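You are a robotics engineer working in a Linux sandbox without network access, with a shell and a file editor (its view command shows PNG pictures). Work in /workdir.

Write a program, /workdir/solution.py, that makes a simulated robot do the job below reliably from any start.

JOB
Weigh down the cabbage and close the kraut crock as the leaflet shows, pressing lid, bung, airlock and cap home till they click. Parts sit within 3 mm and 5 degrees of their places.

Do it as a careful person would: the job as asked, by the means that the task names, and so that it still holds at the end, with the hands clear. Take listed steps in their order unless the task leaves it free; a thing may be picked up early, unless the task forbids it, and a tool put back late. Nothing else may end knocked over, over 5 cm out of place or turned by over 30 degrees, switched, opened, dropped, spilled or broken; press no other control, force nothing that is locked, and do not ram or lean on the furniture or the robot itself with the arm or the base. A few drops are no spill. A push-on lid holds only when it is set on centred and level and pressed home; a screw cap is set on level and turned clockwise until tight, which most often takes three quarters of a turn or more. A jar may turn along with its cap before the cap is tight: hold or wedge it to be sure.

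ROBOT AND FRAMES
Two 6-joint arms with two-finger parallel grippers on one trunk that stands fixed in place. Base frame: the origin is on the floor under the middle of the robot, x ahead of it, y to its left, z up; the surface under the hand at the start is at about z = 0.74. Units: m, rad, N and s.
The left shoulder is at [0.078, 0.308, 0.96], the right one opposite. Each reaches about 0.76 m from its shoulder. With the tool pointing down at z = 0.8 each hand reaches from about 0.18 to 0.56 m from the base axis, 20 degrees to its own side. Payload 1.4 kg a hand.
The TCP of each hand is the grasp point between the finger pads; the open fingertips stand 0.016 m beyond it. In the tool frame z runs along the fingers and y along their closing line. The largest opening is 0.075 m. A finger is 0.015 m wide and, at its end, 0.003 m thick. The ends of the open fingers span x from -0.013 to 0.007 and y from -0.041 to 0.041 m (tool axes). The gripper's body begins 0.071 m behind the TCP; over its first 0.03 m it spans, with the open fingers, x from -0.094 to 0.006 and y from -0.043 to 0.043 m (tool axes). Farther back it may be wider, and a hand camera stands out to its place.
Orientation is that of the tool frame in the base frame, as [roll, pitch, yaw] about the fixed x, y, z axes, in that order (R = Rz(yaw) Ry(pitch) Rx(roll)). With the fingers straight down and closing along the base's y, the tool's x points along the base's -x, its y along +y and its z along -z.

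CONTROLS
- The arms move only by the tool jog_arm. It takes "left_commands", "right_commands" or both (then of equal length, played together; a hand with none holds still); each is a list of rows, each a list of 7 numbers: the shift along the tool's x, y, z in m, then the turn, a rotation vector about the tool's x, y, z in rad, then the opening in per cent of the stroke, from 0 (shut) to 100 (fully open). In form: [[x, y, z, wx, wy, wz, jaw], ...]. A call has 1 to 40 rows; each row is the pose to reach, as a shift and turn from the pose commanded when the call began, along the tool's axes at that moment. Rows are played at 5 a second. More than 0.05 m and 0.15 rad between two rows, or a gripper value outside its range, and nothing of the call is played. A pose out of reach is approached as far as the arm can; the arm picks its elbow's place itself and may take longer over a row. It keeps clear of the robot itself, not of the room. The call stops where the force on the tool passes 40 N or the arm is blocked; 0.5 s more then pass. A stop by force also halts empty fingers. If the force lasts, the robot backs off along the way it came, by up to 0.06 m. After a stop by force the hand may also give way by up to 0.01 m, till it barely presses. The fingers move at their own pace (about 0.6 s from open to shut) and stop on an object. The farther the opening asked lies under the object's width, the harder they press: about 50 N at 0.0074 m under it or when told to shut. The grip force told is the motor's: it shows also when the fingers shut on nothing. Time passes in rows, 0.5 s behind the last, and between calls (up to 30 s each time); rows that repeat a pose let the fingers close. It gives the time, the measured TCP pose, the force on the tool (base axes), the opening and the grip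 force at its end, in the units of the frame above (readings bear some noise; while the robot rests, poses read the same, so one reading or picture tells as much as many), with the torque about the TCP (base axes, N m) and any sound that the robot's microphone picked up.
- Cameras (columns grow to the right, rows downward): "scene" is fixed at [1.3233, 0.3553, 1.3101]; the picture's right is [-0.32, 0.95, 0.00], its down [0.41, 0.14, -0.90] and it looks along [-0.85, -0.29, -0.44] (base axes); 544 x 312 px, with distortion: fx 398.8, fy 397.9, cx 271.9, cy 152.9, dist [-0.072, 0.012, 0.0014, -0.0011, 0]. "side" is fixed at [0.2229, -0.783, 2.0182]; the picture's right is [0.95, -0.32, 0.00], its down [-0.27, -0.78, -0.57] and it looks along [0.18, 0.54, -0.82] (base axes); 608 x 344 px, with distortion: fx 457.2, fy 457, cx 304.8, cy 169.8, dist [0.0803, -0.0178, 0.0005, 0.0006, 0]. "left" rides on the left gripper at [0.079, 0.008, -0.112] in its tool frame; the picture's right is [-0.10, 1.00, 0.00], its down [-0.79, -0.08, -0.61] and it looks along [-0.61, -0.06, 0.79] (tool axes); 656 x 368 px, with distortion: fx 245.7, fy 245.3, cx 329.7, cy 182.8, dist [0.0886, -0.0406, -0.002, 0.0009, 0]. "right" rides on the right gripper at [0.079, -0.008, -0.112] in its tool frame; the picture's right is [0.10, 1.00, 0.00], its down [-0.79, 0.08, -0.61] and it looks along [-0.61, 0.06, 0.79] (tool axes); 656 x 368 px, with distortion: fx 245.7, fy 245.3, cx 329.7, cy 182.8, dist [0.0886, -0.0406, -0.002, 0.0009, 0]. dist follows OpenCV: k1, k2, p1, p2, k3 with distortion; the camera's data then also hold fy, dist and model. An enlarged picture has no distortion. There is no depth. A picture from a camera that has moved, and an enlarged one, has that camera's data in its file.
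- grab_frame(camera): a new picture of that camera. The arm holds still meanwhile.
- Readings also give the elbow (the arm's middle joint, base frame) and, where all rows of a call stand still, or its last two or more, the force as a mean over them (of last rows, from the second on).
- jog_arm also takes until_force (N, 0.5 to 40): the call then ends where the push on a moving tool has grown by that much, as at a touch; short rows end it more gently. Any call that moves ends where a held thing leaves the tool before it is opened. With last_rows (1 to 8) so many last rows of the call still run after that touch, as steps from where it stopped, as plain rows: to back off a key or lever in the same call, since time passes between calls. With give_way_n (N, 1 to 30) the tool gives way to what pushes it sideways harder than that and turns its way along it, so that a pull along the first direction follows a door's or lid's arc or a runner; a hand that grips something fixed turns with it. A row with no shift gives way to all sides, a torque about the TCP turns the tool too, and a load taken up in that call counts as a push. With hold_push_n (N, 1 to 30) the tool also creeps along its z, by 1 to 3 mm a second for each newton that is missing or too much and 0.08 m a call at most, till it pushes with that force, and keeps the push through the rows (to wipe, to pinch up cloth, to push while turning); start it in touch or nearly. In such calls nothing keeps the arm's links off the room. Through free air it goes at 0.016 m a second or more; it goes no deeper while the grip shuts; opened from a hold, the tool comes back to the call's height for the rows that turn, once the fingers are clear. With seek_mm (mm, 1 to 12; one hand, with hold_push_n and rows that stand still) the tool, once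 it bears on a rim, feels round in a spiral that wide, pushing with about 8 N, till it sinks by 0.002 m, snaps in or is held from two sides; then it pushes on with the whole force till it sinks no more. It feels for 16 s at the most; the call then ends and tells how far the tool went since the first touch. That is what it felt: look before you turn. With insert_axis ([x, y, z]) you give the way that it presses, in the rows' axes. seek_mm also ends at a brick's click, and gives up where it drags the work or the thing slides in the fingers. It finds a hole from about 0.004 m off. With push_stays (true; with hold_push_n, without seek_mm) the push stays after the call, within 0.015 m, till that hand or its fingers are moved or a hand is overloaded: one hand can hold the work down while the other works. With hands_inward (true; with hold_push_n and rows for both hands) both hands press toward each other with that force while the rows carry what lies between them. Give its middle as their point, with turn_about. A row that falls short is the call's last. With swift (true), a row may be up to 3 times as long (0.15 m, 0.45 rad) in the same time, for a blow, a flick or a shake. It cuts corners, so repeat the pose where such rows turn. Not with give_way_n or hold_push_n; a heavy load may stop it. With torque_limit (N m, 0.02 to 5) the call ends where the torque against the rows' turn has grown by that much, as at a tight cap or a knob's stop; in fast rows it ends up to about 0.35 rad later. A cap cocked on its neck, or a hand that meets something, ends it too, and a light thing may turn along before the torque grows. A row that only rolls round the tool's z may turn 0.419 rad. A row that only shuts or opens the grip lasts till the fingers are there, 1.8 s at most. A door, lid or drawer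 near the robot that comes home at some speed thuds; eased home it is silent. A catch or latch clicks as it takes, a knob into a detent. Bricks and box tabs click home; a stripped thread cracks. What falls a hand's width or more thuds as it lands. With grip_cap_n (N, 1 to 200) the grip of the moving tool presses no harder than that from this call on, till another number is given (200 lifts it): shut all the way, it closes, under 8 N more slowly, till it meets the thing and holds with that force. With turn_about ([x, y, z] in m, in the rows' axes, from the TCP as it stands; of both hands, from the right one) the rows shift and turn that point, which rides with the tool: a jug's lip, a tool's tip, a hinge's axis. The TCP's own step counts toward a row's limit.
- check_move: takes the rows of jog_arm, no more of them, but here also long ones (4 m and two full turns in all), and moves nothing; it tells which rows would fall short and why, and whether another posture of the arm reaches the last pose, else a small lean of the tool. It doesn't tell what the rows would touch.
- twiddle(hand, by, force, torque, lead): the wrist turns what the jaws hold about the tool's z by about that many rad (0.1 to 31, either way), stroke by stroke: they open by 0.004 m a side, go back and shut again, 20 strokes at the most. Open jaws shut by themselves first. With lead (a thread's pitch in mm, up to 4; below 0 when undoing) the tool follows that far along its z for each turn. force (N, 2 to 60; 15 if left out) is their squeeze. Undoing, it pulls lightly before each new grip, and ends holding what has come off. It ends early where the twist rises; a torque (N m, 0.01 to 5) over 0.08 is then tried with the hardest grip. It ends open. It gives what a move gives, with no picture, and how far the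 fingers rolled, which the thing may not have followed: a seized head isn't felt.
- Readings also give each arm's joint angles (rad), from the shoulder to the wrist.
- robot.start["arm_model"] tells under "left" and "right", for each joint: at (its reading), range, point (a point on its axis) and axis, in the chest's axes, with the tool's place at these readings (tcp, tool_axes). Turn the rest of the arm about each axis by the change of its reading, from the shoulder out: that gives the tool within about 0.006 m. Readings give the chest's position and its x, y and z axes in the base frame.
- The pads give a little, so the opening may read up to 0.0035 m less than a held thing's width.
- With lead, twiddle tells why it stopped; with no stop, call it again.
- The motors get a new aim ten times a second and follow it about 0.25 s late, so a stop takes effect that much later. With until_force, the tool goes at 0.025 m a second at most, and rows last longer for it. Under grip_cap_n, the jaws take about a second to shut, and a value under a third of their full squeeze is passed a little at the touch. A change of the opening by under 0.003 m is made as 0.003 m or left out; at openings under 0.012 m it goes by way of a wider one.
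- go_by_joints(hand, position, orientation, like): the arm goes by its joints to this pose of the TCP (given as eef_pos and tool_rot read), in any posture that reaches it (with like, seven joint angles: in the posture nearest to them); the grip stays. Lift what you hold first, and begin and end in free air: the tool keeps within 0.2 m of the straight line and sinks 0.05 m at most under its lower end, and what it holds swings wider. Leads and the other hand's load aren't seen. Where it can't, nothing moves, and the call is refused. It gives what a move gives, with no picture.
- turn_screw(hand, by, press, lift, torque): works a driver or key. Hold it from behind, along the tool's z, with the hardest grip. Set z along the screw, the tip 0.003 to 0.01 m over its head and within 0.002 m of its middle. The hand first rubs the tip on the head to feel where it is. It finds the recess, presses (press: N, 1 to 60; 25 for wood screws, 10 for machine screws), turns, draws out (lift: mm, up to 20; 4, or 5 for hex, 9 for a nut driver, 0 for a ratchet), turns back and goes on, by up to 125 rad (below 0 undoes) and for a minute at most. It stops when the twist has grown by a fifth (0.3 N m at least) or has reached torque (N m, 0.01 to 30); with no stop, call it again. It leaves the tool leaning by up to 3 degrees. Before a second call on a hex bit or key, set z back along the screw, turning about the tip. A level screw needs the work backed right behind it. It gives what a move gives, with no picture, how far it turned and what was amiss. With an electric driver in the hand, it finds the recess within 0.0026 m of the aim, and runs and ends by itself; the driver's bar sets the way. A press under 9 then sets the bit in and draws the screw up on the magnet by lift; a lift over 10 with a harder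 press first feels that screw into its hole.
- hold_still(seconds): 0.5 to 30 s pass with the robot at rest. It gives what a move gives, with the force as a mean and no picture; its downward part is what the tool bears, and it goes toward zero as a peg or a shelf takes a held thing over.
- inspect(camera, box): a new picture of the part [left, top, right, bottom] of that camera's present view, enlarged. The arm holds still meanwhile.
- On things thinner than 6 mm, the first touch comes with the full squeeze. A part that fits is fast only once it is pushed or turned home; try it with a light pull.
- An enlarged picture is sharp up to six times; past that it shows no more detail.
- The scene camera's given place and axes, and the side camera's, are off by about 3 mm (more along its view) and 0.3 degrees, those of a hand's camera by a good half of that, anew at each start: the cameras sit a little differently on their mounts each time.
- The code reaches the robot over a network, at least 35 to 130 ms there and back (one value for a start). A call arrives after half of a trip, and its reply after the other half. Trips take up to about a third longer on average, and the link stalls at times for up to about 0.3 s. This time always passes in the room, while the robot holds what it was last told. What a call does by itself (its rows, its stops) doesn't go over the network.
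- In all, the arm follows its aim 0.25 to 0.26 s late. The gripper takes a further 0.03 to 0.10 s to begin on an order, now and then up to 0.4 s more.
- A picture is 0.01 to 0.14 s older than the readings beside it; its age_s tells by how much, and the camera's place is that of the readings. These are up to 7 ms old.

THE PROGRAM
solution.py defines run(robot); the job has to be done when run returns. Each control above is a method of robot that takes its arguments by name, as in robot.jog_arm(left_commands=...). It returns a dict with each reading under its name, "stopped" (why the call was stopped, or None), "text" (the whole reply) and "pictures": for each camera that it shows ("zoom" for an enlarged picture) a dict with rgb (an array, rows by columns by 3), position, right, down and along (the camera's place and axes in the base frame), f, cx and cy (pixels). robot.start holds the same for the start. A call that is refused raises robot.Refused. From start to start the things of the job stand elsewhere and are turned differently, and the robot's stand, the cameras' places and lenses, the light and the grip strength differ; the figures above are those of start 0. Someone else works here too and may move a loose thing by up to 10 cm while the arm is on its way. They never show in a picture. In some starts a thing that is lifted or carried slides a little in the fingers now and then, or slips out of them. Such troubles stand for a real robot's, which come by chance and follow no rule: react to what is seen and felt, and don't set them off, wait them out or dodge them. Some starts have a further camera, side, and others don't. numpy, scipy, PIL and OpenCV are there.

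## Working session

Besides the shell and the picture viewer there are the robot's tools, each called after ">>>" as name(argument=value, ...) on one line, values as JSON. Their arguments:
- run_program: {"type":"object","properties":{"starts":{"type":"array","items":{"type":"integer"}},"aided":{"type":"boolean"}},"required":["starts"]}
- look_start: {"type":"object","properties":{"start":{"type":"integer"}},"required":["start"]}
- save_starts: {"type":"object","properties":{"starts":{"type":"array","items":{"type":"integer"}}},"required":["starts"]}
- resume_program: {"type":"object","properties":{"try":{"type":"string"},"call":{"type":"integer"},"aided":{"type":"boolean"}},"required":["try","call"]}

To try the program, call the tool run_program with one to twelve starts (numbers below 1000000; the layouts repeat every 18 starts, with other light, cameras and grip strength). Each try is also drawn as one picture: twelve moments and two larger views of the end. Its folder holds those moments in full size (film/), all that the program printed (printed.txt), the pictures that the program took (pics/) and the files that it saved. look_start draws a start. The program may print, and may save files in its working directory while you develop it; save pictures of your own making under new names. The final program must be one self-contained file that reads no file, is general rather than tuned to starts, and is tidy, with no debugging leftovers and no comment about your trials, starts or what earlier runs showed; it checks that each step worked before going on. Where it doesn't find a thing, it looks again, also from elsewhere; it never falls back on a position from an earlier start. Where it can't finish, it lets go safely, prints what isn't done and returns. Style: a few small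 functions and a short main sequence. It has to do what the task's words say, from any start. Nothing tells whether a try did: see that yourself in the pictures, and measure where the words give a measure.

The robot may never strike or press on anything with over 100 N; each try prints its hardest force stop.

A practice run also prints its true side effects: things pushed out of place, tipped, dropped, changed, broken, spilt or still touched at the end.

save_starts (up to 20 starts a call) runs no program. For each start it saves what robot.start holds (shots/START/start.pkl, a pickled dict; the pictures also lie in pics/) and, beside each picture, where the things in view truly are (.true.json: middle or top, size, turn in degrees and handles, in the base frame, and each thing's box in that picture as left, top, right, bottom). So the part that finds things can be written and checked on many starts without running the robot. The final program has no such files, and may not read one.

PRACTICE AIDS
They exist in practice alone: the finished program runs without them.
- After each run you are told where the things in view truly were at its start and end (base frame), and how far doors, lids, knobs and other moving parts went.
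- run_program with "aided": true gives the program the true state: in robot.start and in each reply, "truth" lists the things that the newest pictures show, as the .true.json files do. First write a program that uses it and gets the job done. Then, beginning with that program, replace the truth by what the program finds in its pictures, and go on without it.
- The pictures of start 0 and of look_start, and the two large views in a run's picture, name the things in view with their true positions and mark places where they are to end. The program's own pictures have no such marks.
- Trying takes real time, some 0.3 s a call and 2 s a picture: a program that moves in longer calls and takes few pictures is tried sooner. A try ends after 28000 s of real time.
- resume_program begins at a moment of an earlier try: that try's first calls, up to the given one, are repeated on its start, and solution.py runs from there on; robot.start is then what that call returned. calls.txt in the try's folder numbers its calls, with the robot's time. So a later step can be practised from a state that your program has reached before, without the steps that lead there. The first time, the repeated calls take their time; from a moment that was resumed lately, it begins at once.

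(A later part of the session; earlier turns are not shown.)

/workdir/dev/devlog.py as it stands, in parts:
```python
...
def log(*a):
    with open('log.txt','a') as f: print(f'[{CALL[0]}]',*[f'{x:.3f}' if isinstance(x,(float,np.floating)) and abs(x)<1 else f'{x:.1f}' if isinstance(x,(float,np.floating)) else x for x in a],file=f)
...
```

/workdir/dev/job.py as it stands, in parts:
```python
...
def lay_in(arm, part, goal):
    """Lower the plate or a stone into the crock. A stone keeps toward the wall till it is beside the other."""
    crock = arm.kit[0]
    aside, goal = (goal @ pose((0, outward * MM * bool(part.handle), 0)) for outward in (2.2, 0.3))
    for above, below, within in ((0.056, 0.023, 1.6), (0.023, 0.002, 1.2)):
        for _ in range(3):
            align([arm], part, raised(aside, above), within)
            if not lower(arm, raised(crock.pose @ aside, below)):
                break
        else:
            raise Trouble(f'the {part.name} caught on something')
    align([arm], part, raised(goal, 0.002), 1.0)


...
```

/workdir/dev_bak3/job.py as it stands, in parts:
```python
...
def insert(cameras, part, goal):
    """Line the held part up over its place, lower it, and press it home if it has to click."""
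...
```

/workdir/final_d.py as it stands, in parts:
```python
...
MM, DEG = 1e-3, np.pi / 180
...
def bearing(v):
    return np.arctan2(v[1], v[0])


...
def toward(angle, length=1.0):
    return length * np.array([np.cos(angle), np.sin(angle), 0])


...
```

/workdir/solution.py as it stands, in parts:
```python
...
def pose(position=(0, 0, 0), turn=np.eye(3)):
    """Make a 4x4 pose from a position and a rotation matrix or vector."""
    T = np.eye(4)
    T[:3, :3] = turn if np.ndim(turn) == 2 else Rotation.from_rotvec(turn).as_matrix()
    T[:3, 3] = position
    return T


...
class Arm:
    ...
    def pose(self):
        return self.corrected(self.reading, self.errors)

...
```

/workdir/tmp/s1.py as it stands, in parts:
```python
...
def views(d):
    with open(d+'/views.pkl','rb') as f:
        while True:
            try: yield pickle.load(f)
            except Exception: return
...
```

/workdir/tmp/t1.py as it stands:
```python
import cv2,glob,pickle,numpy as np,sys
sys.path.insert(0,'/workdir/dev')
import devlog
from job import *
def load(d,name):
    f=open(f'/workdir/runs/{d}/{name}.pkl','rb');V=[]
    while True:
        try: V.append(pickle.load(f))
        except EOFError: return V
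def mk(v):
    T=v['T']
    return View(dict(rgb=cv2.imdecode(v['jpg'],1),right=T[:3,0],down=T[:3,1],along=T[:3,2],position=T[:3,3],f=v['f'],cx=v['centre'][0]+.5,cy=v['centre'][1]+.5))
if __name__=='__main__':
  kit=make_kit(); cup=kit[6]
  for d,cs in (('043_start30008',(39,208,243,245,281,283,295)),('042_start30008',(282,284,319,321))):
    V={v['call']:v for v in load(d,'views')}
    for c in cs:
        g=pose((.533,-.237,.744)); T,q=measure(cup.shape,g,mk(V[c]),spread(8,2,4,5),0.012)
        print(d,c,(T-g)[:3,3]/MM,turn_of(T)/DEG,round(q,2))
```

>>> run_program(starts=[50004,50005,50006,50007,50008,50010,50011,50012,50017,50018,50019,50021])

```text
start 50004: the program ran to its end; ended at 688 s after 455 calls; force stops 0; side effects: none; picture: runs/049_start50004/film.png
truly, at the start (base frame, m): kraut crock middle [0.554, 0.012, 0.82], turned -135.0 degrees; brine plate middle [0.625, 0.265, 0.762], turned -90.0 degrees; stone weight middle [0.47, 0.351, 0.761], turned 0.0 degrees; stone weight middle [0.47, 0.241, 0.761], turned 0.0 degrees; airlock bell middle [0.491, -0.308, 0.767], turned -176.0 degrees; crock lid middle [0.598, -0.253, 0.762], turned -86.0 degrees; bung middle [0.464, -0.197, 0.758], turned -86.0 degrees; airlock cup middle [0.459, -0.267, 0.783], turned -86.0 degrees; dust cap middle [0.521, -0.388, 0.752], turned -86.0 degrees; crock weights tray middle [0.555, 0.305, 0.747], turned -90.0 degrees
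truly, at the end (base frame, m): kraut crock middle [0.554, 0.012, 0.82], turned -135.0 degrees; brine plate middle [0.554, 0.012, 0.863], turned -121.0 degrees; stone weight middle [0.576, -0.008, 0.866], turned -132.0 degrees; stone weight middle [0.532, 0.034, 0.866], turned 47.0 degrees; airlock bell middle [0.555, 0.011, 0.968], turned -139.0 degrees; crock lid middle [0.554, 0.012, 0.909], turned -29.0 degrees; bung middle [0.554, 0.012, 0.927], turned -64.0 degrees; airlock cup middle [0.554, 0.012, 0.958], turned -49.0 degrees; dust cap middle [0.554, 0.012, 0.994], turned -44.0 degrees; airlock parts tray middle [0.535, -0.287, 0.751], turned -86.0 degrees; crock weights tray middle [0.555, 0.305, 0.747], turned -90.0 degrees; folded blue t-shirt middle [0.549, 0.726, 0.789], turned 90.0 degrees; folded blue t-shirt middle [0.533, 0.725, 0.769], turned 91.0 degrees
Looking again, as the plate is not where it should be.
Looking again, as the right arm stopped in row 6 (right hand): the held thing left the tool; the commanded pose is now the measured one.
The crock is weighed down and closed.

start 50005: the program ran to its end; ended at 527 s after 369 calls; force stops 0; side effects: none; picture: runs/049_start50005/film.png
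truly, at the start (base frame, m): kraut crock middle [0.521, -0.032, 0.82], turned -1.0 degrees; brine plate middle [0.632, 0.206, 0.762], turned -88.0 degrees; stone weight middle [0.474, 0.287, 0.761], turned 2.0 degrees; stone weight middle [0.477, 0.177, 0.761], turned 2.0 degrees; airlock bell middle [0.544, -0.333, 0.767], turned -122.0 degrees; crock lid middle [0.67, -0.275, 0.762], turned -90.0 degrees; bung middle [0.54, -0.21, 0.758], turned -90.0 degrees; airlock cup middle [0.53, -0.28, 0.783], turned -90.0 degrees; dust cap middle [0.585, -0.405, 0.752], turned -90.0 degrees; crock weights tray middle [0.56, 0.244, 0.747], turned -88.0 degrees
truly, at the end (base frame, m): kraut crock middle [0.521, -0.032, 0.82], turned -1.0 degrees; brine plate middle [0.523, -0.032, 0.863], turned -114.0 degrees; stone weight middle [0.52, 0.0, 0.866], turned 1.0 degrees; stone weight middle [0.52, -0.063, 0.866], turned 179.0 degrees; airlock bell middle [0.521, -0.032, 0.968], turned -87.0 degrees; crock lid middle [0.521, -0.032, 0.909], turned -31.0 degrees; bung middle [0.521, -0.032, 0.927], turned -61.0 degrees; airlock cup middle [0.521, -0.032, 0.958], turned -32.0 degrees; dust cap middle [0.521, -0.032, 0.994], turned -48.0 degrees; crock weights tray middle [0.56, 0.244, 0.747], turned -88.0 degrees
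The crock is weighed down and closed.

start 50006: the program ran to its end; ended at 635 s after 458 calls; force stops 0; side effects: none; picture: runs/049_start50006/film.png
truly, at the start (base frame, m): kraut crock middle [0.556, 0.025, 0.82], turned 87.0 degrees; brine plate middle [0.675, 0.315, 0.762], turned -90.0 degrees; stone weight middle [0.52, 0.401, 0.761], turned 0.0 degrees; stone weight middle [0.52, 0.291, 0.761], turned 0.0 degrees; airlock bell middle [0.54, -0.3, 0.767], turned -90.0 degrees; crock lid middle [0.67, -0.225, 0.762], turned -90.0 degrees; bung middle [0.54, -0.16, 0.758], turned -90.0 degrees; airlock cup middle [0.53, -0.23, 0.783], turned -90.0 degrees; dust cap middle [0.585, -0.355, 0.752], turned -90.0 degrees; crock weights tray middle [0.605, 0.355, 0.747], turned -90.0 degrees
truly, at the end (base frame, m): kraut crock middle [0.556, 0.024, 0.82], turned 87.0 degrees; brine plate middle [0.557, 0.024, 0.863], turned -119.0 degrees; stone weight middle [0.586, 0.024, 0.866], turned -91.0 degrees; stone weight middle [0.524, 0.026, 0.866], turned 87.0 degrees; airlock bell middle [0.555, 0.025, 0.968], turned -55.0 degrees; crock lid middle [0.556, 0.024, 0.909], turned -32.0 degrees; bung middle [0.556, 0.024, 0.927], turned -73.0 degrees; airlock cup middle [0.556, 0.024, 0.958], turned -63.0 degrees; dust cap middle [0.556, 0.024, 0.994], turned -50.0 degrees
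The crock is weighed down and closed.

start 50007: the program ran to its end; ended at 504 s after 343 calls; force stops 0; side effects: none; picture: runs/049_start50007/film.png
truly, at the start (base frame, m): kraut crock middle [0.54, 0.022, 0.82], turned 37.0 degrees; brine plate middle [0.675, 0.265, 0.762], turned -90.0 degrees; stone weight middle [0.52, 0.351, 0.761], turned 0.0 degrees; stone weight middle [0.52, 0.241, 0.761], turned 0.0 degrees; airlock bell middle [0.54, -0.35, 0.767], turned -90.0 degrees; crock lid middle [0.669, -0.255, 0.762], turned 81.0 degrees; bung middle [0.54, -0.21, 0.758], turned -90.0 degrees; airlock cup middle [0.53, -0.28, 0.783], turned -90.0 degrees; dust cap middle [0.585, -0.405, 0.752], turned -90.0 degrees; crock weights tray middle [0.605, 0.305, 0.747], turned -90.0 degrees
truly, at the end (base frame, m): kraut crock middle [0.541, 0.022, 0.82], turned 37.0 degrees; brine plate middle [0.539, 0.021, 0.863], turned -117.0 degrees; stone weight middle [0.522, 0.046, 0.866], turned 36.0 degrees; stone weight middle [0.559, -0.003, 0.866], turned -143.0 degrees; airlock bell middle [0.541, 0.021, 0.968], turned -50.0 degrees; crock lid middle [0.541, 0.022, 0.909], turned 132.0 degrees; bung middle [0.541, 0.022, 0.927], turned -57.0 degrees; airlock cup middle [0.541, 0.022, 0.958], turned -59.0 degrees; dust cap middle [0.541, 0.022, 0.994], turned -45.0 degrees
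The crock is weighed down and closed.

start 50008: the program ran to its end; ended at 512 s after 350 calls; force stops 0; side effects: none; picture: runs/049_start50008/film.png
truly, at the start (base frame, m): kraut crock middle [0.56, -0.014, 0.82], turned 51.0 degrees; brine plate middle [0.646, 0.232, 0.762], turned -93.0 degrees; stone weight middle [0.496, 0.327, 0.761], turned -3.0 degrees; stone weight middle [0.489, 0.218, 0.761], turned -3.0 degrees; airlock bell middle [0.535, -0.344, 0.767], turned -88.0 degrees; crock lid middle [0.663, -0.265, 0.762], turned -88.0 degrees; bung middle [0.531, -0.205, 0.758], turned -88.0 degrees; airlock cup middle [0.523, -0.275, 0.783], turned -88.0 degrees; dust cap middle [0.582, -0.398, 0.752], turned -88.0 degrees; crock weights tray middle [0.578, 0.277, 0.747], turned -93.0 degrees
truly, at the end (base frame, m): kraut crock middle [0.56, -0.014, 0.82], turned 51.0 degrees; brine plate middle [0.56, -0.014, 0.863], turned -119.0 degrees; stone weight middle [0.582, -0.033, 0.866], turned -129.0 degrees; stone weight middle [0.536, 0.006, 0.866], turned 51.0 degrees; airlock bell middle [0.56, -0.015, 0.968], turned -53.0 degrees; crock lid middle [0.56, -0.014, 0.909], turned -30.0 degrees; bung middle [0.56, -0.014, 0.927], turned -60.0 degrees; airlock cup middle [0.56, -0.014, 0.958], turned -62.0 degrees; dust cap middle [0.56, -0.014, 0.994], turned -47.0 degrees
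The crock is weighed down and closed.

start 50010: the program ran to its end; ended at 558 s after 369 calls; force stops 0; side effects: none; picture: runs/049_start50010/film.png
truly, at the start (base frame, m): kraut crock middle [0.555, 0.009, 0.82], turned -99.0 degrees; brine plate middle [0.625, 0.265, 0.762], turned -90.0 degrees; stone weight middle [0.47, 0.351, 0.761], turned 0.0 degrees; stone weight middle [0.47, 0.241, 0.761], turned 0.0 degrees; airlock bell middle [0.49, -0.35, 0.767], turned -90.0 degrees; crock lid middle [0.62, -0.275, 0.762], turned -90.0 degrees; bung middle [0.49, -0.21, 0.758], turned -90.0 degrees; airlock cup middle [0.48, -0.28, 0.783], turned -90.0 degrees; dust cap middle [0.535, -0.405, 0.752], turned -90.0 degrees; crock weights tray middle [0.555, 0.305, 0.747], turned -90.0 degrees
truly, at the end (base frame, m): kraut crock middle [0.555, 0.009, 0.82], turned -99.0 degrees; brine plate middle [0.556, 0.009, 0.863], turned -116.0 degrees; stone weight middle [0.583, 0.005, 0.866], turned -99.0 degrees; stone weight middle [0.524, 0.014, 0.866], turned 82.0 degrees; airlock bell middle [0.555, 0.011, 0.968], turned -51.0 degrees; crock lid middle [0.555, 0.009, 0.909], turned -30.0 degrees; bung middle [0.555, 0.009, 0.927], turned -60.0 degrees; airlock cup middle [0.555, 0.009, 0.958], turned -62.0 degrees; dust cap middle [0.555, 0.01, 0.994], turned -47.0 degrees; airlock parts tray middle [0.555, -0.305, 0.751], turned -90.0 degrees; crock weights tray middle [0.555, 0.305, 0.747], turned -90.0 degrees; folded blue t-shirt middle [0.549, 0.726, 0.789], turned 90.0 degrees
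The crock is weighed down and closed.

start 50011: the program ran to its end; ended at 587 s after 368 calls; force stops 0; side effects: none; picture: runs/049_start50011/film.png
truly, at the start (base frame, m): kraut crock middle [0.336, 0.447, 0.82], turned 0.0 degrees; brine plate middle [0.219, 0.665, 0.762], turned -45.0 degrees; stone weight middle [0.049, 0.616, 0.761], turned 45.0 degrees; stone weight middle [0.127, 0.538, 0.761], turned 45.0 degrees; airlock bell middle [0.559, 0.134, 0.767], turned -45.0 degrees; crock lid middle [0.598, 0.279, 0.762], turned -45.0 degrees; bung middle [0.46, 0.233, 0.758], turned -45.0 degrees; airlock cup middle [0.502, 0.177, 0.783], turned -45.0 degrees; dust cap middle [0.629, 0.127, 0.752], turned -45.0 degrees; crock weights tray middle [0.141, 0.643, 0.747], turned -45.0 degrees
truly, at the end (base frame, m): kraut crock middle [0.336, 0.447, 0.82], turned 0.0 degrees; brine plate middle [0.336, 0.447, 0.863], turned -84.0 degrees; stone weight middle [0.335, 0.478, 0.866], turned 0.0 degrees; stone weight middle [0.336, 0.417, 0.866], turned 179.0 degrees; airlock bell middle [0.336, 0.447, 0.968], turned 1.0 degrees; crock lid middle [0.336, 0.447, 0.909], turned -16.0 degrees; bung middle [0.336, 0.447, 0.927], turned -9.0 degrees; airlock cup middle [0.336, 0.447, 0.958], turned -2.0 degrees; dust cap middle [0.336, 0.447, 0.994], turned -1.0 degrees; crock weights tray middle [0.141, 0.643, 0.747], turned -45.0 degrees
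Looking again, as the lid is not where it should be.
The crock is weighed down and closed.

start 50012: the program ran to its end; ended at 707 s after 443 calls; force stops 0; side effects: none; picture: runs/049_start50012/film.png
truly, at the start (base frame, m): kraut crock middle [0.532, -0.029, 0.82], turned -108.0 degrees; brine plate middle [0.675, 0.215, 0.762], turned -90.0 degrees; stone weight middle [0.52, 0.301, 0.761], turned 0.0 degrees; stone weight middle [0.52, 0.191, 0.761], turned 0.0 degrees; airlock bell middle [0.539, -0.387, 0.767], turned -90.0 degrees; crock lid middle [0.668, -0.311, 0.762], turned -90.0 degrees; bung middle [0.538, -0.247, 0.758], turned -90.0 degrees; airlock cup middle [0.528, -0.317, 0.783], turned -90.0 degrees; dust cap middle [0.584, -0.442, 0.752], turned -90.0 degrees; crock weights tray middle [0.605, 0.255, 0.747], turned -90.0 degrees
truly, at the end (base frame, m): kraut crock middle [0.532, -0.029, 0.82], turned -108.0 degrees; brine plate middle [0.532, -0.029, 0.863], turned -117.0 degrees; stone weight middle [0.502, -0.02, 0.866], turned 72.0 degrees; stone weight middle [0.56, -0.039, 0.866], turned -108.0 degrees; airlock bell middle [0.532, -0.03, 0.968], turned -48.0 degrees; crock lid middle [0.532, -0.029, 0.909], turned -86.0 degrees; bung middle [0.532, -0.029, 0.927], turned -55.0 degrees; airlock cup middle [0.532, -0.029, 0.958], turned -57.0 degrees; dust cap middle [0.532, -0.029, 0.994], turned -45.0 degrees; folded blue t-shirt middle [0.599, 0.676, 0.789], turned 90.0 degrees
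Looking again, as the right arm stopped in row 4 (right hand): the held thing left the tool; the commanded pose is now the measured one.
Looking again, as the right arm stopped in row 6 (right hand): the held thing left the tool; the commanded pose is now the measured one.
The crock is weighed down and closed.

start 50017: the program ran to its end; ended at 570 s after 377 calls; force stops 0; side effects: none; picture: runs/049_start50017/film.png
truly, at the start (base frame, m): kraut crock middle [0.554, 0.035, 0.82], turned -164.0 degrees; brine plate middle [0.675, 0.265, 0.762], turned -90.0 degrees; stone weight middle [0.52, 0.351, 0.761], turned 0.0 degrees; stone weight middle [0.52, 0.241, 0.761], turned 0.0 degrees; airlock bell middle [0.54, -0.35, 0.767], turned -90.0 degrees; crock lid middle [0.668, -0.25, 0.762], turned 104.0 degrees; bung middle [0.54, -0.21, 0.758], turned -90.0 degrees; airlock cup middle [0.53, -0.28, 0.783], turned -90.0 degrees; dust cap middle [0.585, -0.405, 0.752], turned -90.0 degrees; crock weights tray middle [0.605, 0.305, 0.747], turned -90.0 degrees
truly, at the end (base frame, m): kraut crock middle [0.554, 0.035, 0.82], turned -164.0 degrees; brine plate middle [0.556, 0.034, 0.863], turned -115.0 degrees; stone weight middle [0.546, 0.065, 0.866], turned 16.0 degrees; stone weight middle [0.563, 0.005, 0.866], turned -164.0 degrees; airlock bell middle [0.554, 0.034, 0.968], turned -48.0 degrees; crock lid middle [0.554, 0.035, 0.909], turned 149.0 degrees; bung middle [0.554, 0.035, 0.927], turned -56.0 degrees; airlock cup middle [0.554, 0.035, 0.958], turned -59.0 degrees; dust cap middle [0.554, 0.034, 0.994], turned -44.0 degrees; airlock parts tray middle [0.605, -0.305, 0.751], turned -90.0 degrees
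The crock is weighed down and closed.

start 50018: the program ran to its end; ended at 691 s after 431 calls; force stops 0; side effects: none; picture: runs/049_start50018/film.png
truly, at the start (base frame, m): kraut crock middle [0.608, 0.06, 0.82], turned 44.0 degrees; brine plate middle [0.675, 0.315, 0.762], turned -90.0 degrees; stone weight middle [0.52, 0.401, 0.761], turned 0.0 degrees; stone weight middle [0.52, 0.291, 0.761], turned 0.0 degrees; airlock bell middle [0.54, -0.3, 0.767], turned -90.0 degrees; crock lid middle [0.67, -0.225, 0.762], turned -90.0 degrees; bung middle [0.54, -0.16, 0.758], turned -90.0 degrees; airlock cup middle [0.53, -0.23, 0.783], turned -90.0 degrees; dust cap middle [0.585, -0.355, 0.752], turned -90.0 degrees; crock weights tray middle [0.605, 0.355, 0.747], turned -90.0 degrees
truly, at the end (base frame, m): kraut crock middle [0.608, 0.06, 0.82], turned 44.0 degrees; brine plate middle [0.607, 0.059, 0.863], turned -115.0 degrees; stone weight middle [0.629, 0.038, 0.866], turned -134.0 degrees; stone weight middle [0.587, 0.082, 0.866], turned 44.0 degrees; airlock bell middle [0.609, 0.061, 0.968], turned -55.0 degrees; crock lid middle [0.608, 0.06, 0.909], turned -12.0 degrees; bung middle [0.609, 0.06, 0.927], turned -70.0 degrees; airlock cup middle [0.609, 0.06, 0.958], turned -64.0 degrees; dust cap middle [0.609, 0.06, 0.994], turned -31.0 degrees
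Looking again, as the left arm stopped in row 6 (left hand): the held thing left the tool; the commanded pose is now the measured one.
Looking again, as the stone has shifted in the fingers.
The crock is weighed down and closed.

start 50019: the program ran to its end; ended at 602 s after 387 calls; force stops 0; side effects: none; picture: runs/049_start50019/film.png
truly, at the start (base frame, m): kraut crock middle [0.561, 0.084, 0.82], turned 57.0 degrees; brine plate middle [0.675, 0.315, 0.762], turned -90.0 degrees; stone weight middle [0.52, 0.401, 0.761], turned 0.0 degrees; stone weight middle [0.52, 0.291, 0.761], turned 0.0 degrees; airlock bell middle [0.535, -0.324, 0.767], turned -123.0 degrees; crock lid middle [0.67, -0.225, 0.762], turned -90.0 degrees; bung middle [0.54, -0.16, 0.758], turned -90.0 degrees; airlock cup middle [0.53, -0.23, 0.783], turned -90.0 degrees; dust cap middle [0.585, -0.355, 0.752], turned -90.0 degrees; crock weights tray middle [0.605, 0.355, 0.747], turned -90.0 degrees
truly, at the end (base frame, m): kraut crock middle [0.561, 0.084, 0.82], turned 57.0 degrees; brine plate middle [0.561, 0.084, 0.863], turned -122.0 degrees; stone weight middle [0.586, 0.067, 0.866], turned -123.0 degrees; stone weight middle [0.536, 0.101, 0.866], turned 57.0 degrees; airlock bell middle [0.561, 0.083, 0.968], turned -79.0 degrees; crock lid middle [0.561, 0.084, 0.909], turned -30.0 degrees; bung middle [0.561, 0.083, 0.927], turned -70.0 degrees; airlock cup middle [0.561, 0.083, 0.958], turned -67.0 degrees; dust cap middle [0.56, 0.083, 0.994], turned -20.0 degrees
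Looking again, as the plate is not where it should be.
The crock is weighed down and closed.

start 50021: the program ran to its end; ended at 640 s after 461 calls; force stops 0; side effects: none; picture: runs/049_start50021/film.png
truly, at the start (base frame, m): kraut crock middle [0.554, -0.057, 0.82], turned 103.0 degrees; brine plate middle [0.629, 0.173, 0.762], turned -89.0 degrees; stone weight middle [0.474, 0.257, 0.761], turned 1.0 degrees; stone weight middle [0.475, 0.147, 0.761], turned 1.0 degrees; airlock bell middle [0.536, -0.387, 0.767], turned 144.0 degrees; crock lid middle [0.639, -0.311, 0.762], turned -88.0 degrees; bung middle [0.506, -0.251, 0.758], turned -88.0 degrees; airlock cup middle [0.499, -0.321, 0.783], turned -88.0 degrees; dust cap middle [0.559, -0.444, 0.752], turned -88.0 degrees; crock weights tray middle [0.559, 0.212, 0.747], turned -89.0 degrees
truly, at the end (base frame, m): kraut crock middle [0.554, -0.057, 0.82], turned 103.0 degrees; brine plate middle [0.553, -0.056, 0.863], turned -111.0 degrees; stone weight middle [0.584, -0.049, 0.866], turned -76.0 degrees; stone weight middle [0.524, -0.063, 0.866], turned 104.0 degrees; airlock bell middle [0.554, -0.055, 0.968], turned -177.0 degrees; crock lid middle [0.554, -0.057, 0.909], turned -41.0 degrees; bung middle [0.554, -0.057, 0.927], turned -68.0 degrees; airlock cup middle [0.554, -0.057, 0.958], turned -56.0 degrees; dust cap middle [0.554, -0.057, 0.994], turned -45.0 degrees; folded blue t-shirt middle [0.599, 0.676, 0.789], turned 90.0 degrees; airlock parts tray middle [0.575, -0.343, 0.751], turned -88.0 degrees
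The crock is weighed down and closed.
```

```bash
cd /workdir && python3 tmp/l7.py 049; ls runs/049_start50010; grep -rl "truly" runs/049_start50010 | head -3; cat > tmp/t9.py <<'E'
import numpy as np
D='''42_30008 556 25 87 587 23 526 26
42_30013 336 447 0 336 479 336 418
42_30020 608 60 44 628 37 587 83
43_30008 556 25 87 586 23 525 26
43_30011 542 -11 180 542 -43 541 20
43_30017 588 78 -38 570 54 606 103
46_40014 554 12 -135 575 -9 533 34
46_40015 521 -32 -1 519 -63 522 -2
46_40016 556 25 87 586 24 526 26
46_40019 542 -11 180 543 20 542 -42
46_40023 537 55 -137 558 34 516 77
46_40024 531 61 57 556 44 505 79
46_40025 588 78 -38 570 54 607 103
46_40026 523 -34 -112 550 -46 495 -22
46_40029 561 84 57 586 68 535 100
46_40030 560 47 -103 588 40 530 54
47_40030 560 47 -103 590 40 530 53
47_40016 556 25 87 586 23 525 26
47_40026 523 -34 -112 551 -47 495 -21
47_20030 608 60 44 629 37 587 82
48_20033 554 -57 103 582 -50 523 -63
48_40029 561 83.5 57 586 68 535 100
49_50004 554 12 -135 576 -8 532 34
49_50005 521 -32 -1 520 0 520 -63
49_50006 556 24.5 87 586 24 524 26
49_50007 540.5 22 37 522 46 559 -3
49_50008 560 -14 51 582 -33 536 6
49_50010 555 9 -99 583 5 524 14
49_50011 336 447 0 335 478 336 417
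49_50012 532 -29 -108 502 -20 560 -39
49_50017 554 35 -164 546 65 563 5
49_50018 608 60 44 629 38 587 82
49_50019 561 84 57 586 67 536 101
49_50021 554 -57 103 584 -49 524 -63'''
F=[];N=[]
for l in D.splitlines():
    n,*v=l.split(); v=np.array(v,float); c=v[:2]; a=np.radians(v[2]); u=np.array([-np.sin(a),np.cos(a)]); o=[]
    for s in sorted((v[3:5]-c,v[5:7]-c),key=lambda s:-s@c):
        w=u*np.sign(u@s); o.append([s@[w[1],-w[0]],s@w-31.5])
    print(n,f'{abs(u@c)/np.linalg.norm(c):.2f}',np.round(o,1).ravel(),np.round(np.linalg.norm(o,axis=1),1)); F.append(o[0]); N.append(o[1])
print(np.mean(F,0),np.std(F,0),np.mean(N,0),np.std(N,0))
E
python3 tmp/t9.py
```

```text
50004 280 q0.76 | stone [ 0.5 -1.0] q0.53 | stone [-0.1  0.8] q0.84 | plate [-0.4 -0.6] q0.84
50005 235 q0.75 | stone [-0.6  0.9] q0.63 | stone [ 0.9  1.0] q0.80 | plate [ 1.4  0.2] q0.80
50006 315 q0.77 | stone [ 0.6  1.6] q0.83 | stone [ 0.0 -0.6] q0.56 | plate [ 0.6 -0.7] q0.87
50007 208 q0.79 | stone [-1.4  0.1] q0.63 | stone [ 0.9  0.8] q0.67 | plate [-1.3 -0.5] q0.72
50008 193 q0.81 | stone [ 0.2  1.4] q0.87 | stone [ 0.7 -1.5] q0.58 | plate [-0.1 -0.1] q0.83
50010 233 q0.77 | stone [ 0.5 -1.5] q0.58 | stone [ 0.3  1.7] q0.86 | plate [ 0.8 -0.5] q0.77
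50011 217 q0.00 | stone [ 0.0  0.0] q0.00 | stone [ 0.0  0.0] q0.00 | plate [ 0.0  0.0] q0.00
50012 243 q0.76 | stone [ 0.7 -0.3] q0.58 | stone [-1.6  0.2] q0.80 | plate [ 0.1 -0.1] q0.78
50017 148 q0.74 | stone [ 0.8 -4.5] q0.20 | stone [-0.2  0.5] q0.78 | plate [ 1.2 -1.1] q0.71
50018 264 q0.77 | stone [-0.5  1.2] q0.84 | stone [ 1.0 -1.0] q0.58 | plate [-1.0 -0.6] q0.73
50019 205 q0.74 | stone [ 0.8  0.0] q0.80 | stone [-0.3 -0.5] q0.51 | plate [ 0.4  0.6] q0.79
50021 311 q0.76 | stone [ 0.9 -0.2] q0.85 | stone [ 0.3  0.3] q0.54 | plate [-0.2  0.6] q0.83
calls.txt
film
film.png
pics
printed.txt
solution.py
42_30008 1.00 [ 0.4 -0.4 -0.6 -1.5] [0.6 1.6]
42_30013 0.80 [ 0.   0.5  0.  -2.5] [0.5 2.5]
42_30020 0.62 [ 1.6 -1.1  0.9 -0.4] [1.9 0.9]
43_30008 1.00 [ 0.4 -1.4 -0.6 -0.5] [1.5 0.8]
43_30011 0.02 [-0.   0.5 -1.  -0.5] [0.5 1.1]
43_30017 0.71 [-1.2 -0.7 -0.6 -1.5] [1.4 1.6]
46_40014 0.69 [ 0.  -1.8  0.7 -1.1] [1.8 1.3]
46_40015 0.04 [ 1.5 -0.5  0.5 -1.5] [1.5 1.6]
46_40016 1.00 [-0.6 -1.5 -0.6 -1.5] [1.6 1.6]
46_40019 0.02 [-0.  -0.5  1.  -0.5] [0.5 1.1]
46_40023 0.60 [-1.  -1.8 -0.4 -1.1] [2.1 1.1]
46_40024 0.77 [ 0.6 -1.3  0.9  0.1] [1.4 0.9]
46_40025 0.71 [-0.4 -0.1 -0.6 -1.5] [0.4 1.6]
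46_40026 0.95 [ 1.  -2.   0.6 -1. ] [2.2 1.2]
46_40029 0.75 [-0.2 -1.8 -0.7 -1. ] [1.8 1.2]
46_40030 0.95 [ 0.5 -2.6  0.1 -0.7] [2.7 0.7]
47_40030 0.95 [ 0.1 -0.7 -0.9 -0.9] [0.7 1.3]
47_40016 1.00 [ 0.4 -1.4 -0.6 -0.5] [1.5 0.8]
47_40026 0.95 [ 1.6 -0.7  1.6 -0.7] [1.7 1.7]
47_20030 0.62 [ 0.9 -0.4  0.2 -1.1] [0.9 1.1]
48_20033 0.95 [-0.5 -2.6  1.1  0.1] [2.7 1.1]
48_40029 0.75 [-0.6 -2.1 -0.3 -0.7] [2.2 0.8]
49_50004 0.69 [-1.4 -1.8  0.  -0.4] [2.3 0.4]
49_50005 0.04 [ 0.5 -0.5 -1.6  0.5] [0.7 1.6]
49_50006 1.00 [-1.1 -1.5 -0.2  0.5] [1.9 0.6]
49_50007 0.57 [ 0.3 -0.4 -0.3 -1.2] [0.5 1.2]
49_50008 0.79 [ 0.9 -2.4  0.4 -0.3] [2.6 0.5]
49_50010 0.99 [-0.4 -3.2  0.1 -0.1] [3.2 0.1]
49_50011 0.80 [-1.  -0.5  0.  -1.5] [1.1 1.5]
49_50012 0.97 [ 0.9 -1.8 -0.7 -0.2] [2.  0.7]
49_50017 0.21 [-0.4 -0.2  0.6 -0.5] [0.4 0.7]
49_50018 0.62 [ 0.2 -1.1  0.2 -1.1] [1.1 1.1]
49_50019 0.75 [ 0.6 -1.3  0.6 -1.3] [1.4 1.4]
49_50021 0.95 [-1.  -0.5  0.9 -0.9] [1.1 1.3]
[ 0.06980896 -1.16486447] [0.79564627 0.88392991] [ 0.02123772 -0.78834612] [0.70916381 0.6334398 ]
```

```bash
cd /workdir && cat > tmp/t10.py <<'E'
import sys; sys.path.insert(0,'/workdir/tmp')
from t1 import *
import re,os
R=[]
for d in sys.argv[1:]:
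    d=os.path.basename(d)
    if not os.path.exists(f'/workdir/runs/{d}/views.pkl'): continue
    V={v['call']:v['info'] for v in load(d,'views') if 'crock' in v['info']}; last=None
    for l in open(f'/workdir/runs/{d}/log.txt'):
        m=re.match(r'\[(\d+)\]  miss \[(.*?)\] \[(.*?)\]',l)
        if m: last=int(m[1]),np.array(m[2].split(),float)
        m=re.match(r'\[(\d+)\] placed stone \[(.*?)\]',l)
        if m and last:
            i=V[last[0]]; far=i['T'][:3,1]@toward(bearing(i['hand'][:3,2]))
            R.append([far,i['gap']/MM,*last[1][:2],*np.array(m[2].split(),float)[:2]]); last=None
R=np.array(R)
for a,b in((-2,-.5),(-.5,.5),(.5,2)):
    r=R[(R[:,0]>a)&(R[:,0]<b)]; print(len(r),r.mean(0),r.std(0))
E
python3 tmp/t10.py runs/04[2-8]*
```

```text
15 [-1.  39.4  0.1 -0.1  0.3  0.7] [0.  0.1 0.4 0.4 0.9 0.7]
24 [ 0.  11.4  0.   0.1 -0.2  0.4] [0.  0.1 0.4 0.5 0.9 0.5]
24 [ 1.  39.5 -0.   0.   0.4 -0.6] [0.  0.1 0.5 0.4 0.9 0.8]
```

```bash
cd /workdir && python3 - <<'E'
p='dev/job.py'; s=open(p).read()
old="""    aside, goal = (goal @ pose((0, outward * MM * bool(part.handle), 0)) for outward in (2.2, 0.3))
"""
new="""    allowance = 0.3 + 1.3 * max(arm.grip[1, 2], 0)                        # it lands a little toward a leaning hand
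    aside, goal = (goal @ pose((0, outward * MM * bool(part.handle), 0)) for outward in (2.2, allowance))
"""
assert old in s; open(p,'w').write(s.replace(old,new))
E
python3 build.py final && awk 'length>120{print FILENAME": "FNR": "length}' solution.py; grep -nE "DROP|pickle|devlog|#dev|open\(|truth|test" solution.py; python3 -c "import solution; print(60012%18)" && cp solution.py final_e.py && rm -rf dev_bak9 && cp -r dev dev_bak9
```

```text
1190 lines
0
```

>>> run_program(starts=[60014,60016,60017,60018,60019,60021,60022,60023,60024,60026,60028,60029])

```text
start 60014: the program ran to its end; ended at 513 s after 342 calls; force stops 0; side effects: none; picture: runs/050_start60014/film.png
truly, at the start (base frame, m): kraut crock middle [0.556, 0.025, 0.82], turned 87.0 degrees; brine plate middle [0.675, 0.315, 0.762], turned -90.0 degrees; stone weight middle [0.52, 0.401, 0.761], turned 0.0 degrees; stone weight middle [0.52, 0.291, 0.761], turned 0.0 degrees; airlock bell middle [0.54, -0.3, 0.767], turned -90.0 degrees; crock lid middle [0.67, -0.225, 0.762], turned -90.0 degrees; bung middle [0.54, -0.16, 0.758], turned -90.0 degrees; airlock cup middle [0.53, -0.23, 0.783], turned -90.0 degrees; dust cap middle [0.585, -0.355, 0.752], turned -90.0 degrees; crock weights tray middle [0.605, 0.355, 0.747], turned -90.0 degrees
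truly, at the end (base frame, m): kraut crock middle [0.556, 0.025, 0.82], turned 87.0 degrees; brine plate middle [0.555, 0.023, 0.863], turned -121.0 degrees; stone weight middle [0.587, 0.024, 0.866], turned -89.0 degrees; stone weight middle [0.524, 0.025, 0.866], turned 88.0 degrees; airlock bell middle [0.556, 0.025, 0.968], turned -55.0 degrees; crock lid middle [0.556, 0.025, 0.909], turned -35.0 degrees; bung middle [0.556, 0.024, 0.927], turned -72.0 degrees; airlock cup middle [0.556, 0.024, 0.958], turned -68.0 degrees; dust cap middle [0.556, 0.024, 0.994], turned -50.0 degrees
The crock is weighed down and closed.

start 60016: the program ran to its end; ended at 532 s after 377 calls; force stops 0; side effects: none; picture: runs/050_start60016/film.png
truly, at the start (base frame, m): kraut crock middle [0.56, -0.014, 0.82], turned 51.0 degrees; brine plate middle [0.646, 0.232, 0.762], turned -93.0 degrees; stone weight middle [0.496, 0.327, 0.761], turned -3.0 degrees; stone weight middle [0.489, 0.218, 0.761], turned -3.0 degrees; airlock bell middle [0.535, -0.344, 0.767], turned -88.0 degrees; crock lid middle [0.663, -0.265, 0.762], turned -88.0 degrees; bung middle [0.531, -0.205, 0.758], turned -88.0 degrees; airlock cup middle [0.523, -0.275, 0.783], turned -88.0 degrees; dust cap middle [0.582, -0.398, 0.752], turned -88.0 degrees; airlock parts tray middle [0.599, -0.297, 0.751], turned -88.0 degrees; crock weights tray middle [0.578, 0.277, 0.747], turned -93.0 degrees
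truly, at the end (base frame, m): kraut crock middle [0.56, -0.014, 0.82], turned 51.0 degrees; brine plate middle [0.559, -0.014, 0.863], turned -120.0 degrees; stone weight middle [0.583, -0.033, 0.866], turned -129.0 degrees; stone weight middle [0.536, 0.006, 0.866], turned 50.0 degrees; airlock bell middle [0.561, -0.014, 0.968], turned -49.0 degrees; crock lid middle [0.56, -0.014, 0.909], turned -32.0 degrees; bung middle [0.56, -0.014, 0.927], turned -61.0 degrees; airlock cup middle [0.56, -0.014, 0.958], turned -60.0 degrees; dust cap middle [0.56, -0.014, 0.994], turned -48.0 degrees
The crock is weighed down and closed.

start 60017: the program ran to its end; ended at 541 s after 380 calls; force stops 0; side effects: none; picture: runs/050_start60017/film.png
truly, at the start (base frame, m): kraut crock middle [0.542, -0.011, 0.82], turned 180.0 degrees; brine plate middle [0.584, 0.215, 0.762], turned -95.0 degrees; stone weight middle [0.437, 0.315, 0.761], turned -5.0 degrees; stone weight middle [0.427, 0.205, 0.761], turned -5.0 degrees; airlock bell middle [0.49, -0.35, 0.767], turned -90.0 degrees; crock lid middle [0.62, -0.275, 0.762], turned -90.0 degrees; bung middle [0.49, -0.21, 0.758], turned -90.0 degrees; airlock cup middle [0.48, -0.28, 0.783], turned -90.0 degrees; dust cap middle [0.535, -0.405, 0.752], turned -90.0 degrees; crock weights tray middle [0.518, 0.261, 0.747], turned -95.0 degrees
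truly, at the end (base frame, m): kraut crock middle [0.542, -0.011, 0.82], turned 180.0 degrees; brine plate middle [0.543, -0.011, 0.863], turned -119.0 degrees; stone weight middle [0.542, 0.02, 0.866], turned 0.0 degrees; stone weight middle [0.541, -0.043, 0.866], turned 179.0 degrees; airlock bell middle [0.543, -0.01, 0.968], turned -52.0 degrees; crock lid middle [0.542, -0.011, 0.909], turned -31.0 degrees; bung middle [0.542, -0.011, 0.927], turned -62.0 degrees; airlock cup middle [0.542, -0.011, 0.958], turned -63.0 degrees; dust cap middle [0.542, -0.011, 0.994], turned -46.0 degrees; crock weights tray middle [0.518, 0.261, 0.747], turned -95.0 degrees; airlock parts tray middle [0.555, -0.305, 0.751], turned -90.0 degrees; folded blue t-shirt middle [0.549, 0.726, 0.789], turned 90.0 degrees
The crock is weighed down and closed.

start 60018: the program ran to its end; ended at 532 s after 364 calls; force stops 0; side effects: none; picture: runs/050_start60018/film.png
truly, at the start (base frame, m): kraut crock middle [0.555, 0.009, 0.82], turned -99.0 degrees; brine plate middle [0.625, 0.265, 0.762], turned -90.0 degrees; stone weight middle [0.47, 0.351, 0.761], turned 0.0 degrees; stone weight middle [0.47, 0.241, 0.761], turned 0.0 degrees; airlock bell middle [0.49, -0.35, 0.767], turned -90.0 degrees; crock lid middle [0.62, -0.275, 0.762], turned -90.0 degrees; bung middle [0.49, -0.21, 0.758], turned -90.0 degrees; airlock cup middle [0.48, -0.28, 0.783], turned -90.0 degrees; dust cap middle [0.535, -0.405, 0.752], turned -90.0 degrees; crock weights tray middle [0.555, 0.305, 0.747], turned -90.0 degrees
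truly, at the end (base frame, m): kraut crock middle [0.555, 0.009, 0.82], turned -99.0 degrees; brine plate middle [0.556, 0.008, 0.863], turned -117.0 degrees; stone weight middle [0.585, 0.004, 0.866], turned -100.0 degrees; stone weight middle [0.524, 0.014, 0.866], turned 80.0 degrees; airlock bell middle [0.556, 0.007, 0.968], turned -50.0 degrees; crock lid middle [0.555, 0.009, 0.909], turned -30.0 degrees; bung middle [0.555, 0.009, 0.927], turned -61.0 degrees; airlock cup middle [0.555, 0.009, 0.958], turned -59.0 degrees; dust cap middle [0.555, 0.009, 0.994], turned -45.0 degrees; airlock parts tray middle [0.555, -0.305, 0.751], turned -90.0 degrees; crock weights tray middle [0.555, 0.305, 0.747], turned -90.0 degrees; folded blue t-shirt middle [0.549, 0.726, 0.789], turned 90.0 degrees
The crock is weighed down and closed.

start 60019: the program ran to its end; ended at 507 s after 330 calls; force stops 0; side effects: none; picture: runs/050_start60019/film.png
truly, at the start (base frame, m): kraut crock middle [0.336, 0.447, 0.82], turned 0.0 degrees; brine plate middle [0.219, 0.665, 0.762], turned -45.0 degrees; stone weight middle [0.049, 0.616, 0.761], turned 45.0 degrees; stone weight middle [0.127, 0.538, 0.761], turned 45.0 degrees; airlock bell middle [0.559, 0.134, 0.767], turned -45.0 degrees; crock lid middle [0.598, 0.279, 0.762], turned -45.0 degrees; bung middle [0.46, 0.233, 0.758], turned -45.0 degrees; airlock cup middle [0.502, 0.177, 0.783], turned -45.0 degrees; dust cap middle [0.629, 0.127, 0.752], turned -45.0 degrees; crock weights tray middle [0.141, 0.643, 0.747], turned -45.0 degrees
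truly, at the end (base frame, m): kraut crock middle [0.336, 0.447, 0.82], turned 0.0 degrees; brine plate middle [0.336, 0.449, 0.863], turned -83.0 degrees; stone weight middle [0.335, 0.478, 0.866], turned -1.0 degrees; stone weight middle [0.335, 0.417, 0.866], turned 178.0 degrees; airlock bell middle [0.336, 0.447, 0.968], turned 2.0 degrees; crock lid middle [0.336, 0.447, 0.909], turned -16.0 degrees; bung middle [0.336, 0.447, 0.927], turned -11.0 degrees; airlock cup middle [0.336, 0.447, 0.958], turned -3.0 degrees; dust cap middle [0.336, 0.447, 0.994], turned -1.0 degrees; crock weights tray middle [0.141, 0.643, 0.747], turned -45.0 degrees
The crock is weighed down and closed.

start 60021: the program ran to its end; ended at 535 s after 348 calls; force stops 0; side effects: none; picture: runs/050_start60021/film.png
truly, at the start (base frame, m): kraut crock middle [0.537, 0.055, 0.82], turned -137.0 degrees; brine plate middle [0.675, 0.315, 0.762], turned -90.0 degrees; stone weight middle [0.52, 0.401, 0.761], turned 0.0 degrees; stone weight middle [0.52, 0.291, 0.761], turned 0.0 degrees; airlock bell middle [0.538, -0.306, 0.767], turned -89.0 degrees; crock lid middle [0.667, -0.229, 0.762], turned -89.0 degrees; bung middle [0.536, -0.166, 0.758], turned -89.0 degrees; airlock cup middle [0.527, -0.236, 0.783], turned -89.0 degrees; dust cap middle [0.584, -0.36, 0.752], turned -89.0 degrees; crock weights tray middle [0.605, 0.355, 0.747], turned -90.0 degrees
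truly, at the end (base frame, m): kraut crock middle [0.537, 0.055, 0.82], turned -137.0 degrees; brine plate middle [0.537, 0.054, 0.863], turned -127.0 degrees; stone weight middle [0.558, 0.032, 0.866], turned -136.0 degrees; stone weight middle [0.516, 0.077, 0.866], turned 43.0 degrees; airlock bell middle [0.538, 0.055, 0.968], turned -53.0 degrees; crock lid middle [0.537, 0.055, 0.909], turned -29.0 degrees; bung middle [0.537, 0.055, 0.927], turned -72.0 degrees; airlock cup middle [0.537, 0.055, 0.958], turned -60.0 degrees; dust cap middle [0.537, 0.054, 0.994], turned -43.0 degrees
Looking again, as the plate is not where it should be.
The crock is weighed down and closed.

start 60022: the program ran to its end; ended at 519 s after 340 calls; force stops 0; side effects: none; picture: runs/050_start60022/film.png
truly, at the start (base frame, m): kraut crock middle [0.531, 0.061, 0.82], turned 57.0 degrees; brine plate middle [0.675, 0.315, 0.762], turned -90.0 degrees; stone weight middle [0.52, 0.401, 0.761], turned 0.0 degrees; stone weight middle [0.52, 0.291, 0.761], turned 0.0 degrees; airlock bell middle [0.547, -0.288, 0.767], turned -162.0 degrees; crock lid middle [0.651, -0.218, 0.762], turned -86.0 degrees; bung middle [0.517, -0.161, 0.758], turned -86.0 degrees; airlock cup middle [0.511, -0.232, 0.783], turned -86.0 degrees; dust cap middle [0.574, -0.353, 0.752], turned -86.0 degrees; crock weights tray middle [0.605, 0.355, 0.747], turned -90.0 degrees
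truly, at the end (base frame, m): kraut crock middle [0.532, 0.061, 0.82], turned 57.0 degrees; brine plate middle [0.531, 0.06, 0.863], turned -118.0 degrees; stone weight middle [0.557, 0.045, 0.866], turned -123.0 degrees; stone weight middle [0.506, 0.079, 0.866], turned 56.0 degrees; airlock bell middle [0.531, 0.062, 0.968], turned -129.0 degrees; crock lid middle [0.532, 0.061, 0.909], turned -27.0 degrees; bung middle [0.531, 0.061, 0.927], turned -71.0 degrees; airlock cup middle [0.531, 0.061, 0.958], turned -63.0 degrees; dust cap middle [0.531, 0.061, 0.994], turned -43.0 degrees
The crock is weighed down and closed.

start 60023: the program ran to its end; ended at 636 s after 441 calls; force stops 0; side effects: none; picture: runs/050_start60023/film.png
truly, at the start (base frame, m): kraut crock middle [0.588, 0.078, 0.82], turned -38.0 degrees; brine plate middle [0.675, 0.315, 0.762], turned -90.0 degrees; stone weight middle [0.52, 0.401, 0.761], turned 0.0 degrees; stone weight middle [0.52, 0.291, 0.761], turned 0.0 degrees; airlock bell middle [0.54, -0.3, 0.767], turned -90.0 degrees; crock lid middle [0.67, -0.225, 0.762], turned -90.0 degrees; bung middle [0.54, -0.16, 0.758], turned -90.0 degrees; airlock cup middle [0.53, -0.23, 0.783], turned -90.0 degrees; dust cap middle [0.585, -0.355, 0.752], turned -90.0 degrees
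truly, at the end (base frame, m): kraut crock middle [0.588, 0.078, 0.82], turned -38.0 degrees; brine plate middle [0.588, 0.079, 0.863], turned -121.0 degrees; stone weight middle [0.57, 0.054, 0.866], turned 143.0 degrees; stone weight middle [0.605, 0.103, 0.866], turned -37.0 degrees; airlock bell middle [0.588, 0.078, 0.968], turned -52.0 degrees; crock lid middle [0.588, 0.078, 0.909], turned -10.0 degrees; bung middle [0.588, 0.078, 0.927], turned -68.0 degrees; airlock cup middle [0.588, 0.078, 0.958], turned -63.0 degrees; dust cap middle [0.588, 0.079, 0.994], turned -22.0 degrees
Looking again, as the plate is not where it should be.
The crock is weighed down and closed.

start 60024: the program ran to its end; ended at 500 s after 349 calls; force stops 0; side effects: none; picture: runs/050_start60024/film.png
truly, at the start (base frame, m): kraut crock middle [0.523, -0.034, 0.82], turned -112.0 degrees; brine plate middle [0.675, 0.265, 0.762], turned -90.0 degrees; stone weight middle [0.52, 0.351, 0.761], turned 0.0 degrees; stone weight middle [0.52, 0.241, 0.761], turned 0.0 degrees; airlock bell middle [0.54, -0.35, 0.767], turned -90.0 degrees; crock lid middle [0.67, -0.275, 0.762], turned -90.0 degrees; bung middle [0.54, -0.21, 0.758], turned -90.0 degrees; airlock cup middle [0.53, -0.28, 0.783], turned -90.0 degrees; dust cap middle [0.585, -0.405, 0.752], turned -90.0 degrees; crock weights tray middle [0.605, 0.305, 0.747], turned -90.0 degrees
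truly, at the end (base frame, m): kraut crock middle [0.523, -0.034, 0.82], turned -112.0 degrees; brine plate middle [0.524, -0.033, 0.863], turned -123.0 degrees; stone weight middle [0.551, -0.046, 0.866], turned -112.0 degrees; stone weight middle [0.494, -0.023, 0.866], turned 66.0 degrees; airlock bell middle [0.522, -0.033, 0.968], turned -52.0 degrees; crock lid middle [0.523, -0.034, 0.909], turned -31.0 degrees; bung middle [0.523, -0.034, 0.927], turned -61.0 degrees; airlock cup middle [0.523, -0.034, 0.958], turned -62.0 degrees; dust cap middle [0.523, -0.034, 0.994], turned -47.0 degrees; crock weights tray middle [0.605, 0.305, 0.747], turned -90.0 degrees
The crock is weighed down and closed.

start 60026: the program ran to its end; ended at 638 s after 459 calls; force stops 0; side effects: none; picture: runs/050_start60026/film.png
truly, at the start (base frame, m): kraut crock middle [0.608, 0.06, 0.82], turned 44.0 degrees; brine plate middle [0.675, 0.315, 0.762], turned -90.0 degrees; stone weight middle [0.52, 0.401, 0.761], turned 0.0 degrees; stone weight middle [0.52, 0.291, 0.761], turned 0.0 degrees; airlock bell middle [0.54, -0.3, 0.767], turned -90.0 degrees; crock lid middle [0.67, -0.225, 0.762], turned -90.0 degrees; bung middle [0.54, -0.16, 0.758], turned -90.0 degrees; airlock cup middle [0.53, -0.23, 0.783], turned -90.0 degrees; dust cap middle [0.585, -0.355, 0.752], turned -90.0 degrees; crock weights tray middle [0.605, 0.355, 0.747], turned -90.0 degrees
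truly, at the end (base frame, m): kraut crock middle [0.608, 0.06, 0.82], turned 44.0 degrees; brine plate middle [0.61, 0.059, 0.863], turned -115.0 degrees; stone weight middle [0.629, 0.038, 0.866], turned -135.0 degrees; stone weight middle [0.588, 0.082, 0.866], turned 44.0 degrees; airlock bell middle [0.608, 0.059, 0.968], turned -54.0 degrees; crock lid middle [0.608, 0.06, 0.909], turned -13.0 degrees; bung middle [0.608, 0.06, 0.927], turned -70.0 degrees; airlock cup middle [0.608, 0.06, 0.958], turned -68.0 degrees; dust cap middle [0.608, 0.06, 0.994], turned -26.0 degrees
The crock is weighed down and closed.

start 60028: the program ran to its end; ended at 544 s after 383 calls; force stops 0; side effects: none; picture: runs/050_start60028/film.png
truly, at the start (base frame, m): kraut crock middle [0.56, 0.047, 0.82], turned -103.0 degrees; brine plate middle [0.675, 0.265, 0.762], turned -90.0 degrees; stone weight middle [0.52, 0.351, 0.761], turned 0.0 degrees; stone weight middle [0.52, 0.241, 0.761], turned 0.0 degrees; airlock bell middle [0.535, -0.34, 0.767], turned -87.0 degrees; crock lid middle [0.662, -0.24, 0.762], turned 103.0 degrees; bung middle [0.529, -0.201, 0.758], turned -87.0 degrees; airlock cup middle [0.522, -0.271, 0.783], turned -87.0 degrees; dust cap middle [0.583, -0.393, 0.752], turned -87.0 degrees; crock weights tray middle [0.605, 0.305, 0.747], turned -90.0 degrees
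truly, at the end (base frame, m): kraut crock middle [0.56, 0.047, 0.82], turned -103.0 degrees; brine plate middle [0.56, 0.046, 0.863], turned -114.0 degrees; stone weight middle [0.591, 0.04, 0.866], turned -103.0 degrees; stone weight middle [0.53, 0.054, 0.866], turned 77.0 degrees; airlock bell middle [0.56, 0.048, 0.968], turned -46.0 degrees; crock lid middle [0.56, 0.047, 0.909], turned 148.0 degrees; bung middle [0.56, 0.047, 0.927], turned -45.0 degrees; airlock cup middle [0.56, 0.047, 0.958], turned -56.0 degrees; dust cap middle [0.56, 0.047, 0.994], turned -44.0 degrees
The crock is weighed down and closed.

start 60029: the program ran to its end; ended at 643 s after 445 calls; force stops 0; side effects: none; picture: runs/050_start60029/film.png
truly, at the start (base frame, m): kraut crock middle [0.554, -0.057, 0.82], turned 103.0 degrees; brine plate middle [0.629, 0.173, 0.762], turned -89.0 degrees; stone weight middle [0.474, 0.257, 0.761], turned 1.0 degrees; stone weight middle [0.475, 0.147, 0.761], turned 1.0 degrees; airlock bell middle [0.536, -0.387, 0.767], turned 144.0 degrees; crock lid middle [0.639, -0.311, 0.762], turned -88.0 degrees; bung middle [0.506, -0.251, 0.758], turned -88.0 degrees; airlock cup middle [0.499, -0.321, 0.783], turned -88.0 degrees; dust cap middle [0.559, -0.444, 0.752], turned -88.0 degrees; airlock parts tray middle [0.575, -0.343, 0.751], turned -88.0 degrees; crock weights tray middle [0.559, 0.212, 0.747], turned -89.0 degrees
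truly, at the end (base frame, m): kraut crock middle [0.554, -0.057, 0.82], turned 103.0 degrees; brine plate middle [0.552, -0.055, 0.863], turned -113.0 degrees; stone weight middle [0.584, -0.05, 0.866], turned -79.0 degrees; stone weight middle [0.525, -0.064, 0.866], turned 102.0 degrees; airlock bell middle [0.553, -0.057, 0.968], turned -179.0 degrees; crock lid middle [0.554, -0.057, 0.909], turned -41.0 degrees; bung middle [0.554, -0.057, 0.927], turned -68.0 degrees; airlock cup middle [0.553, -0.057, 0.958], turned -48.0 degrees; dust cap middle [0.553, -0.057, 0.994], turned -46.0 degrees; folded blue t-shirt middle [0.599, 0.676, 0.789], turned 90.0 degrees
The crock is weighed down and closed.
```

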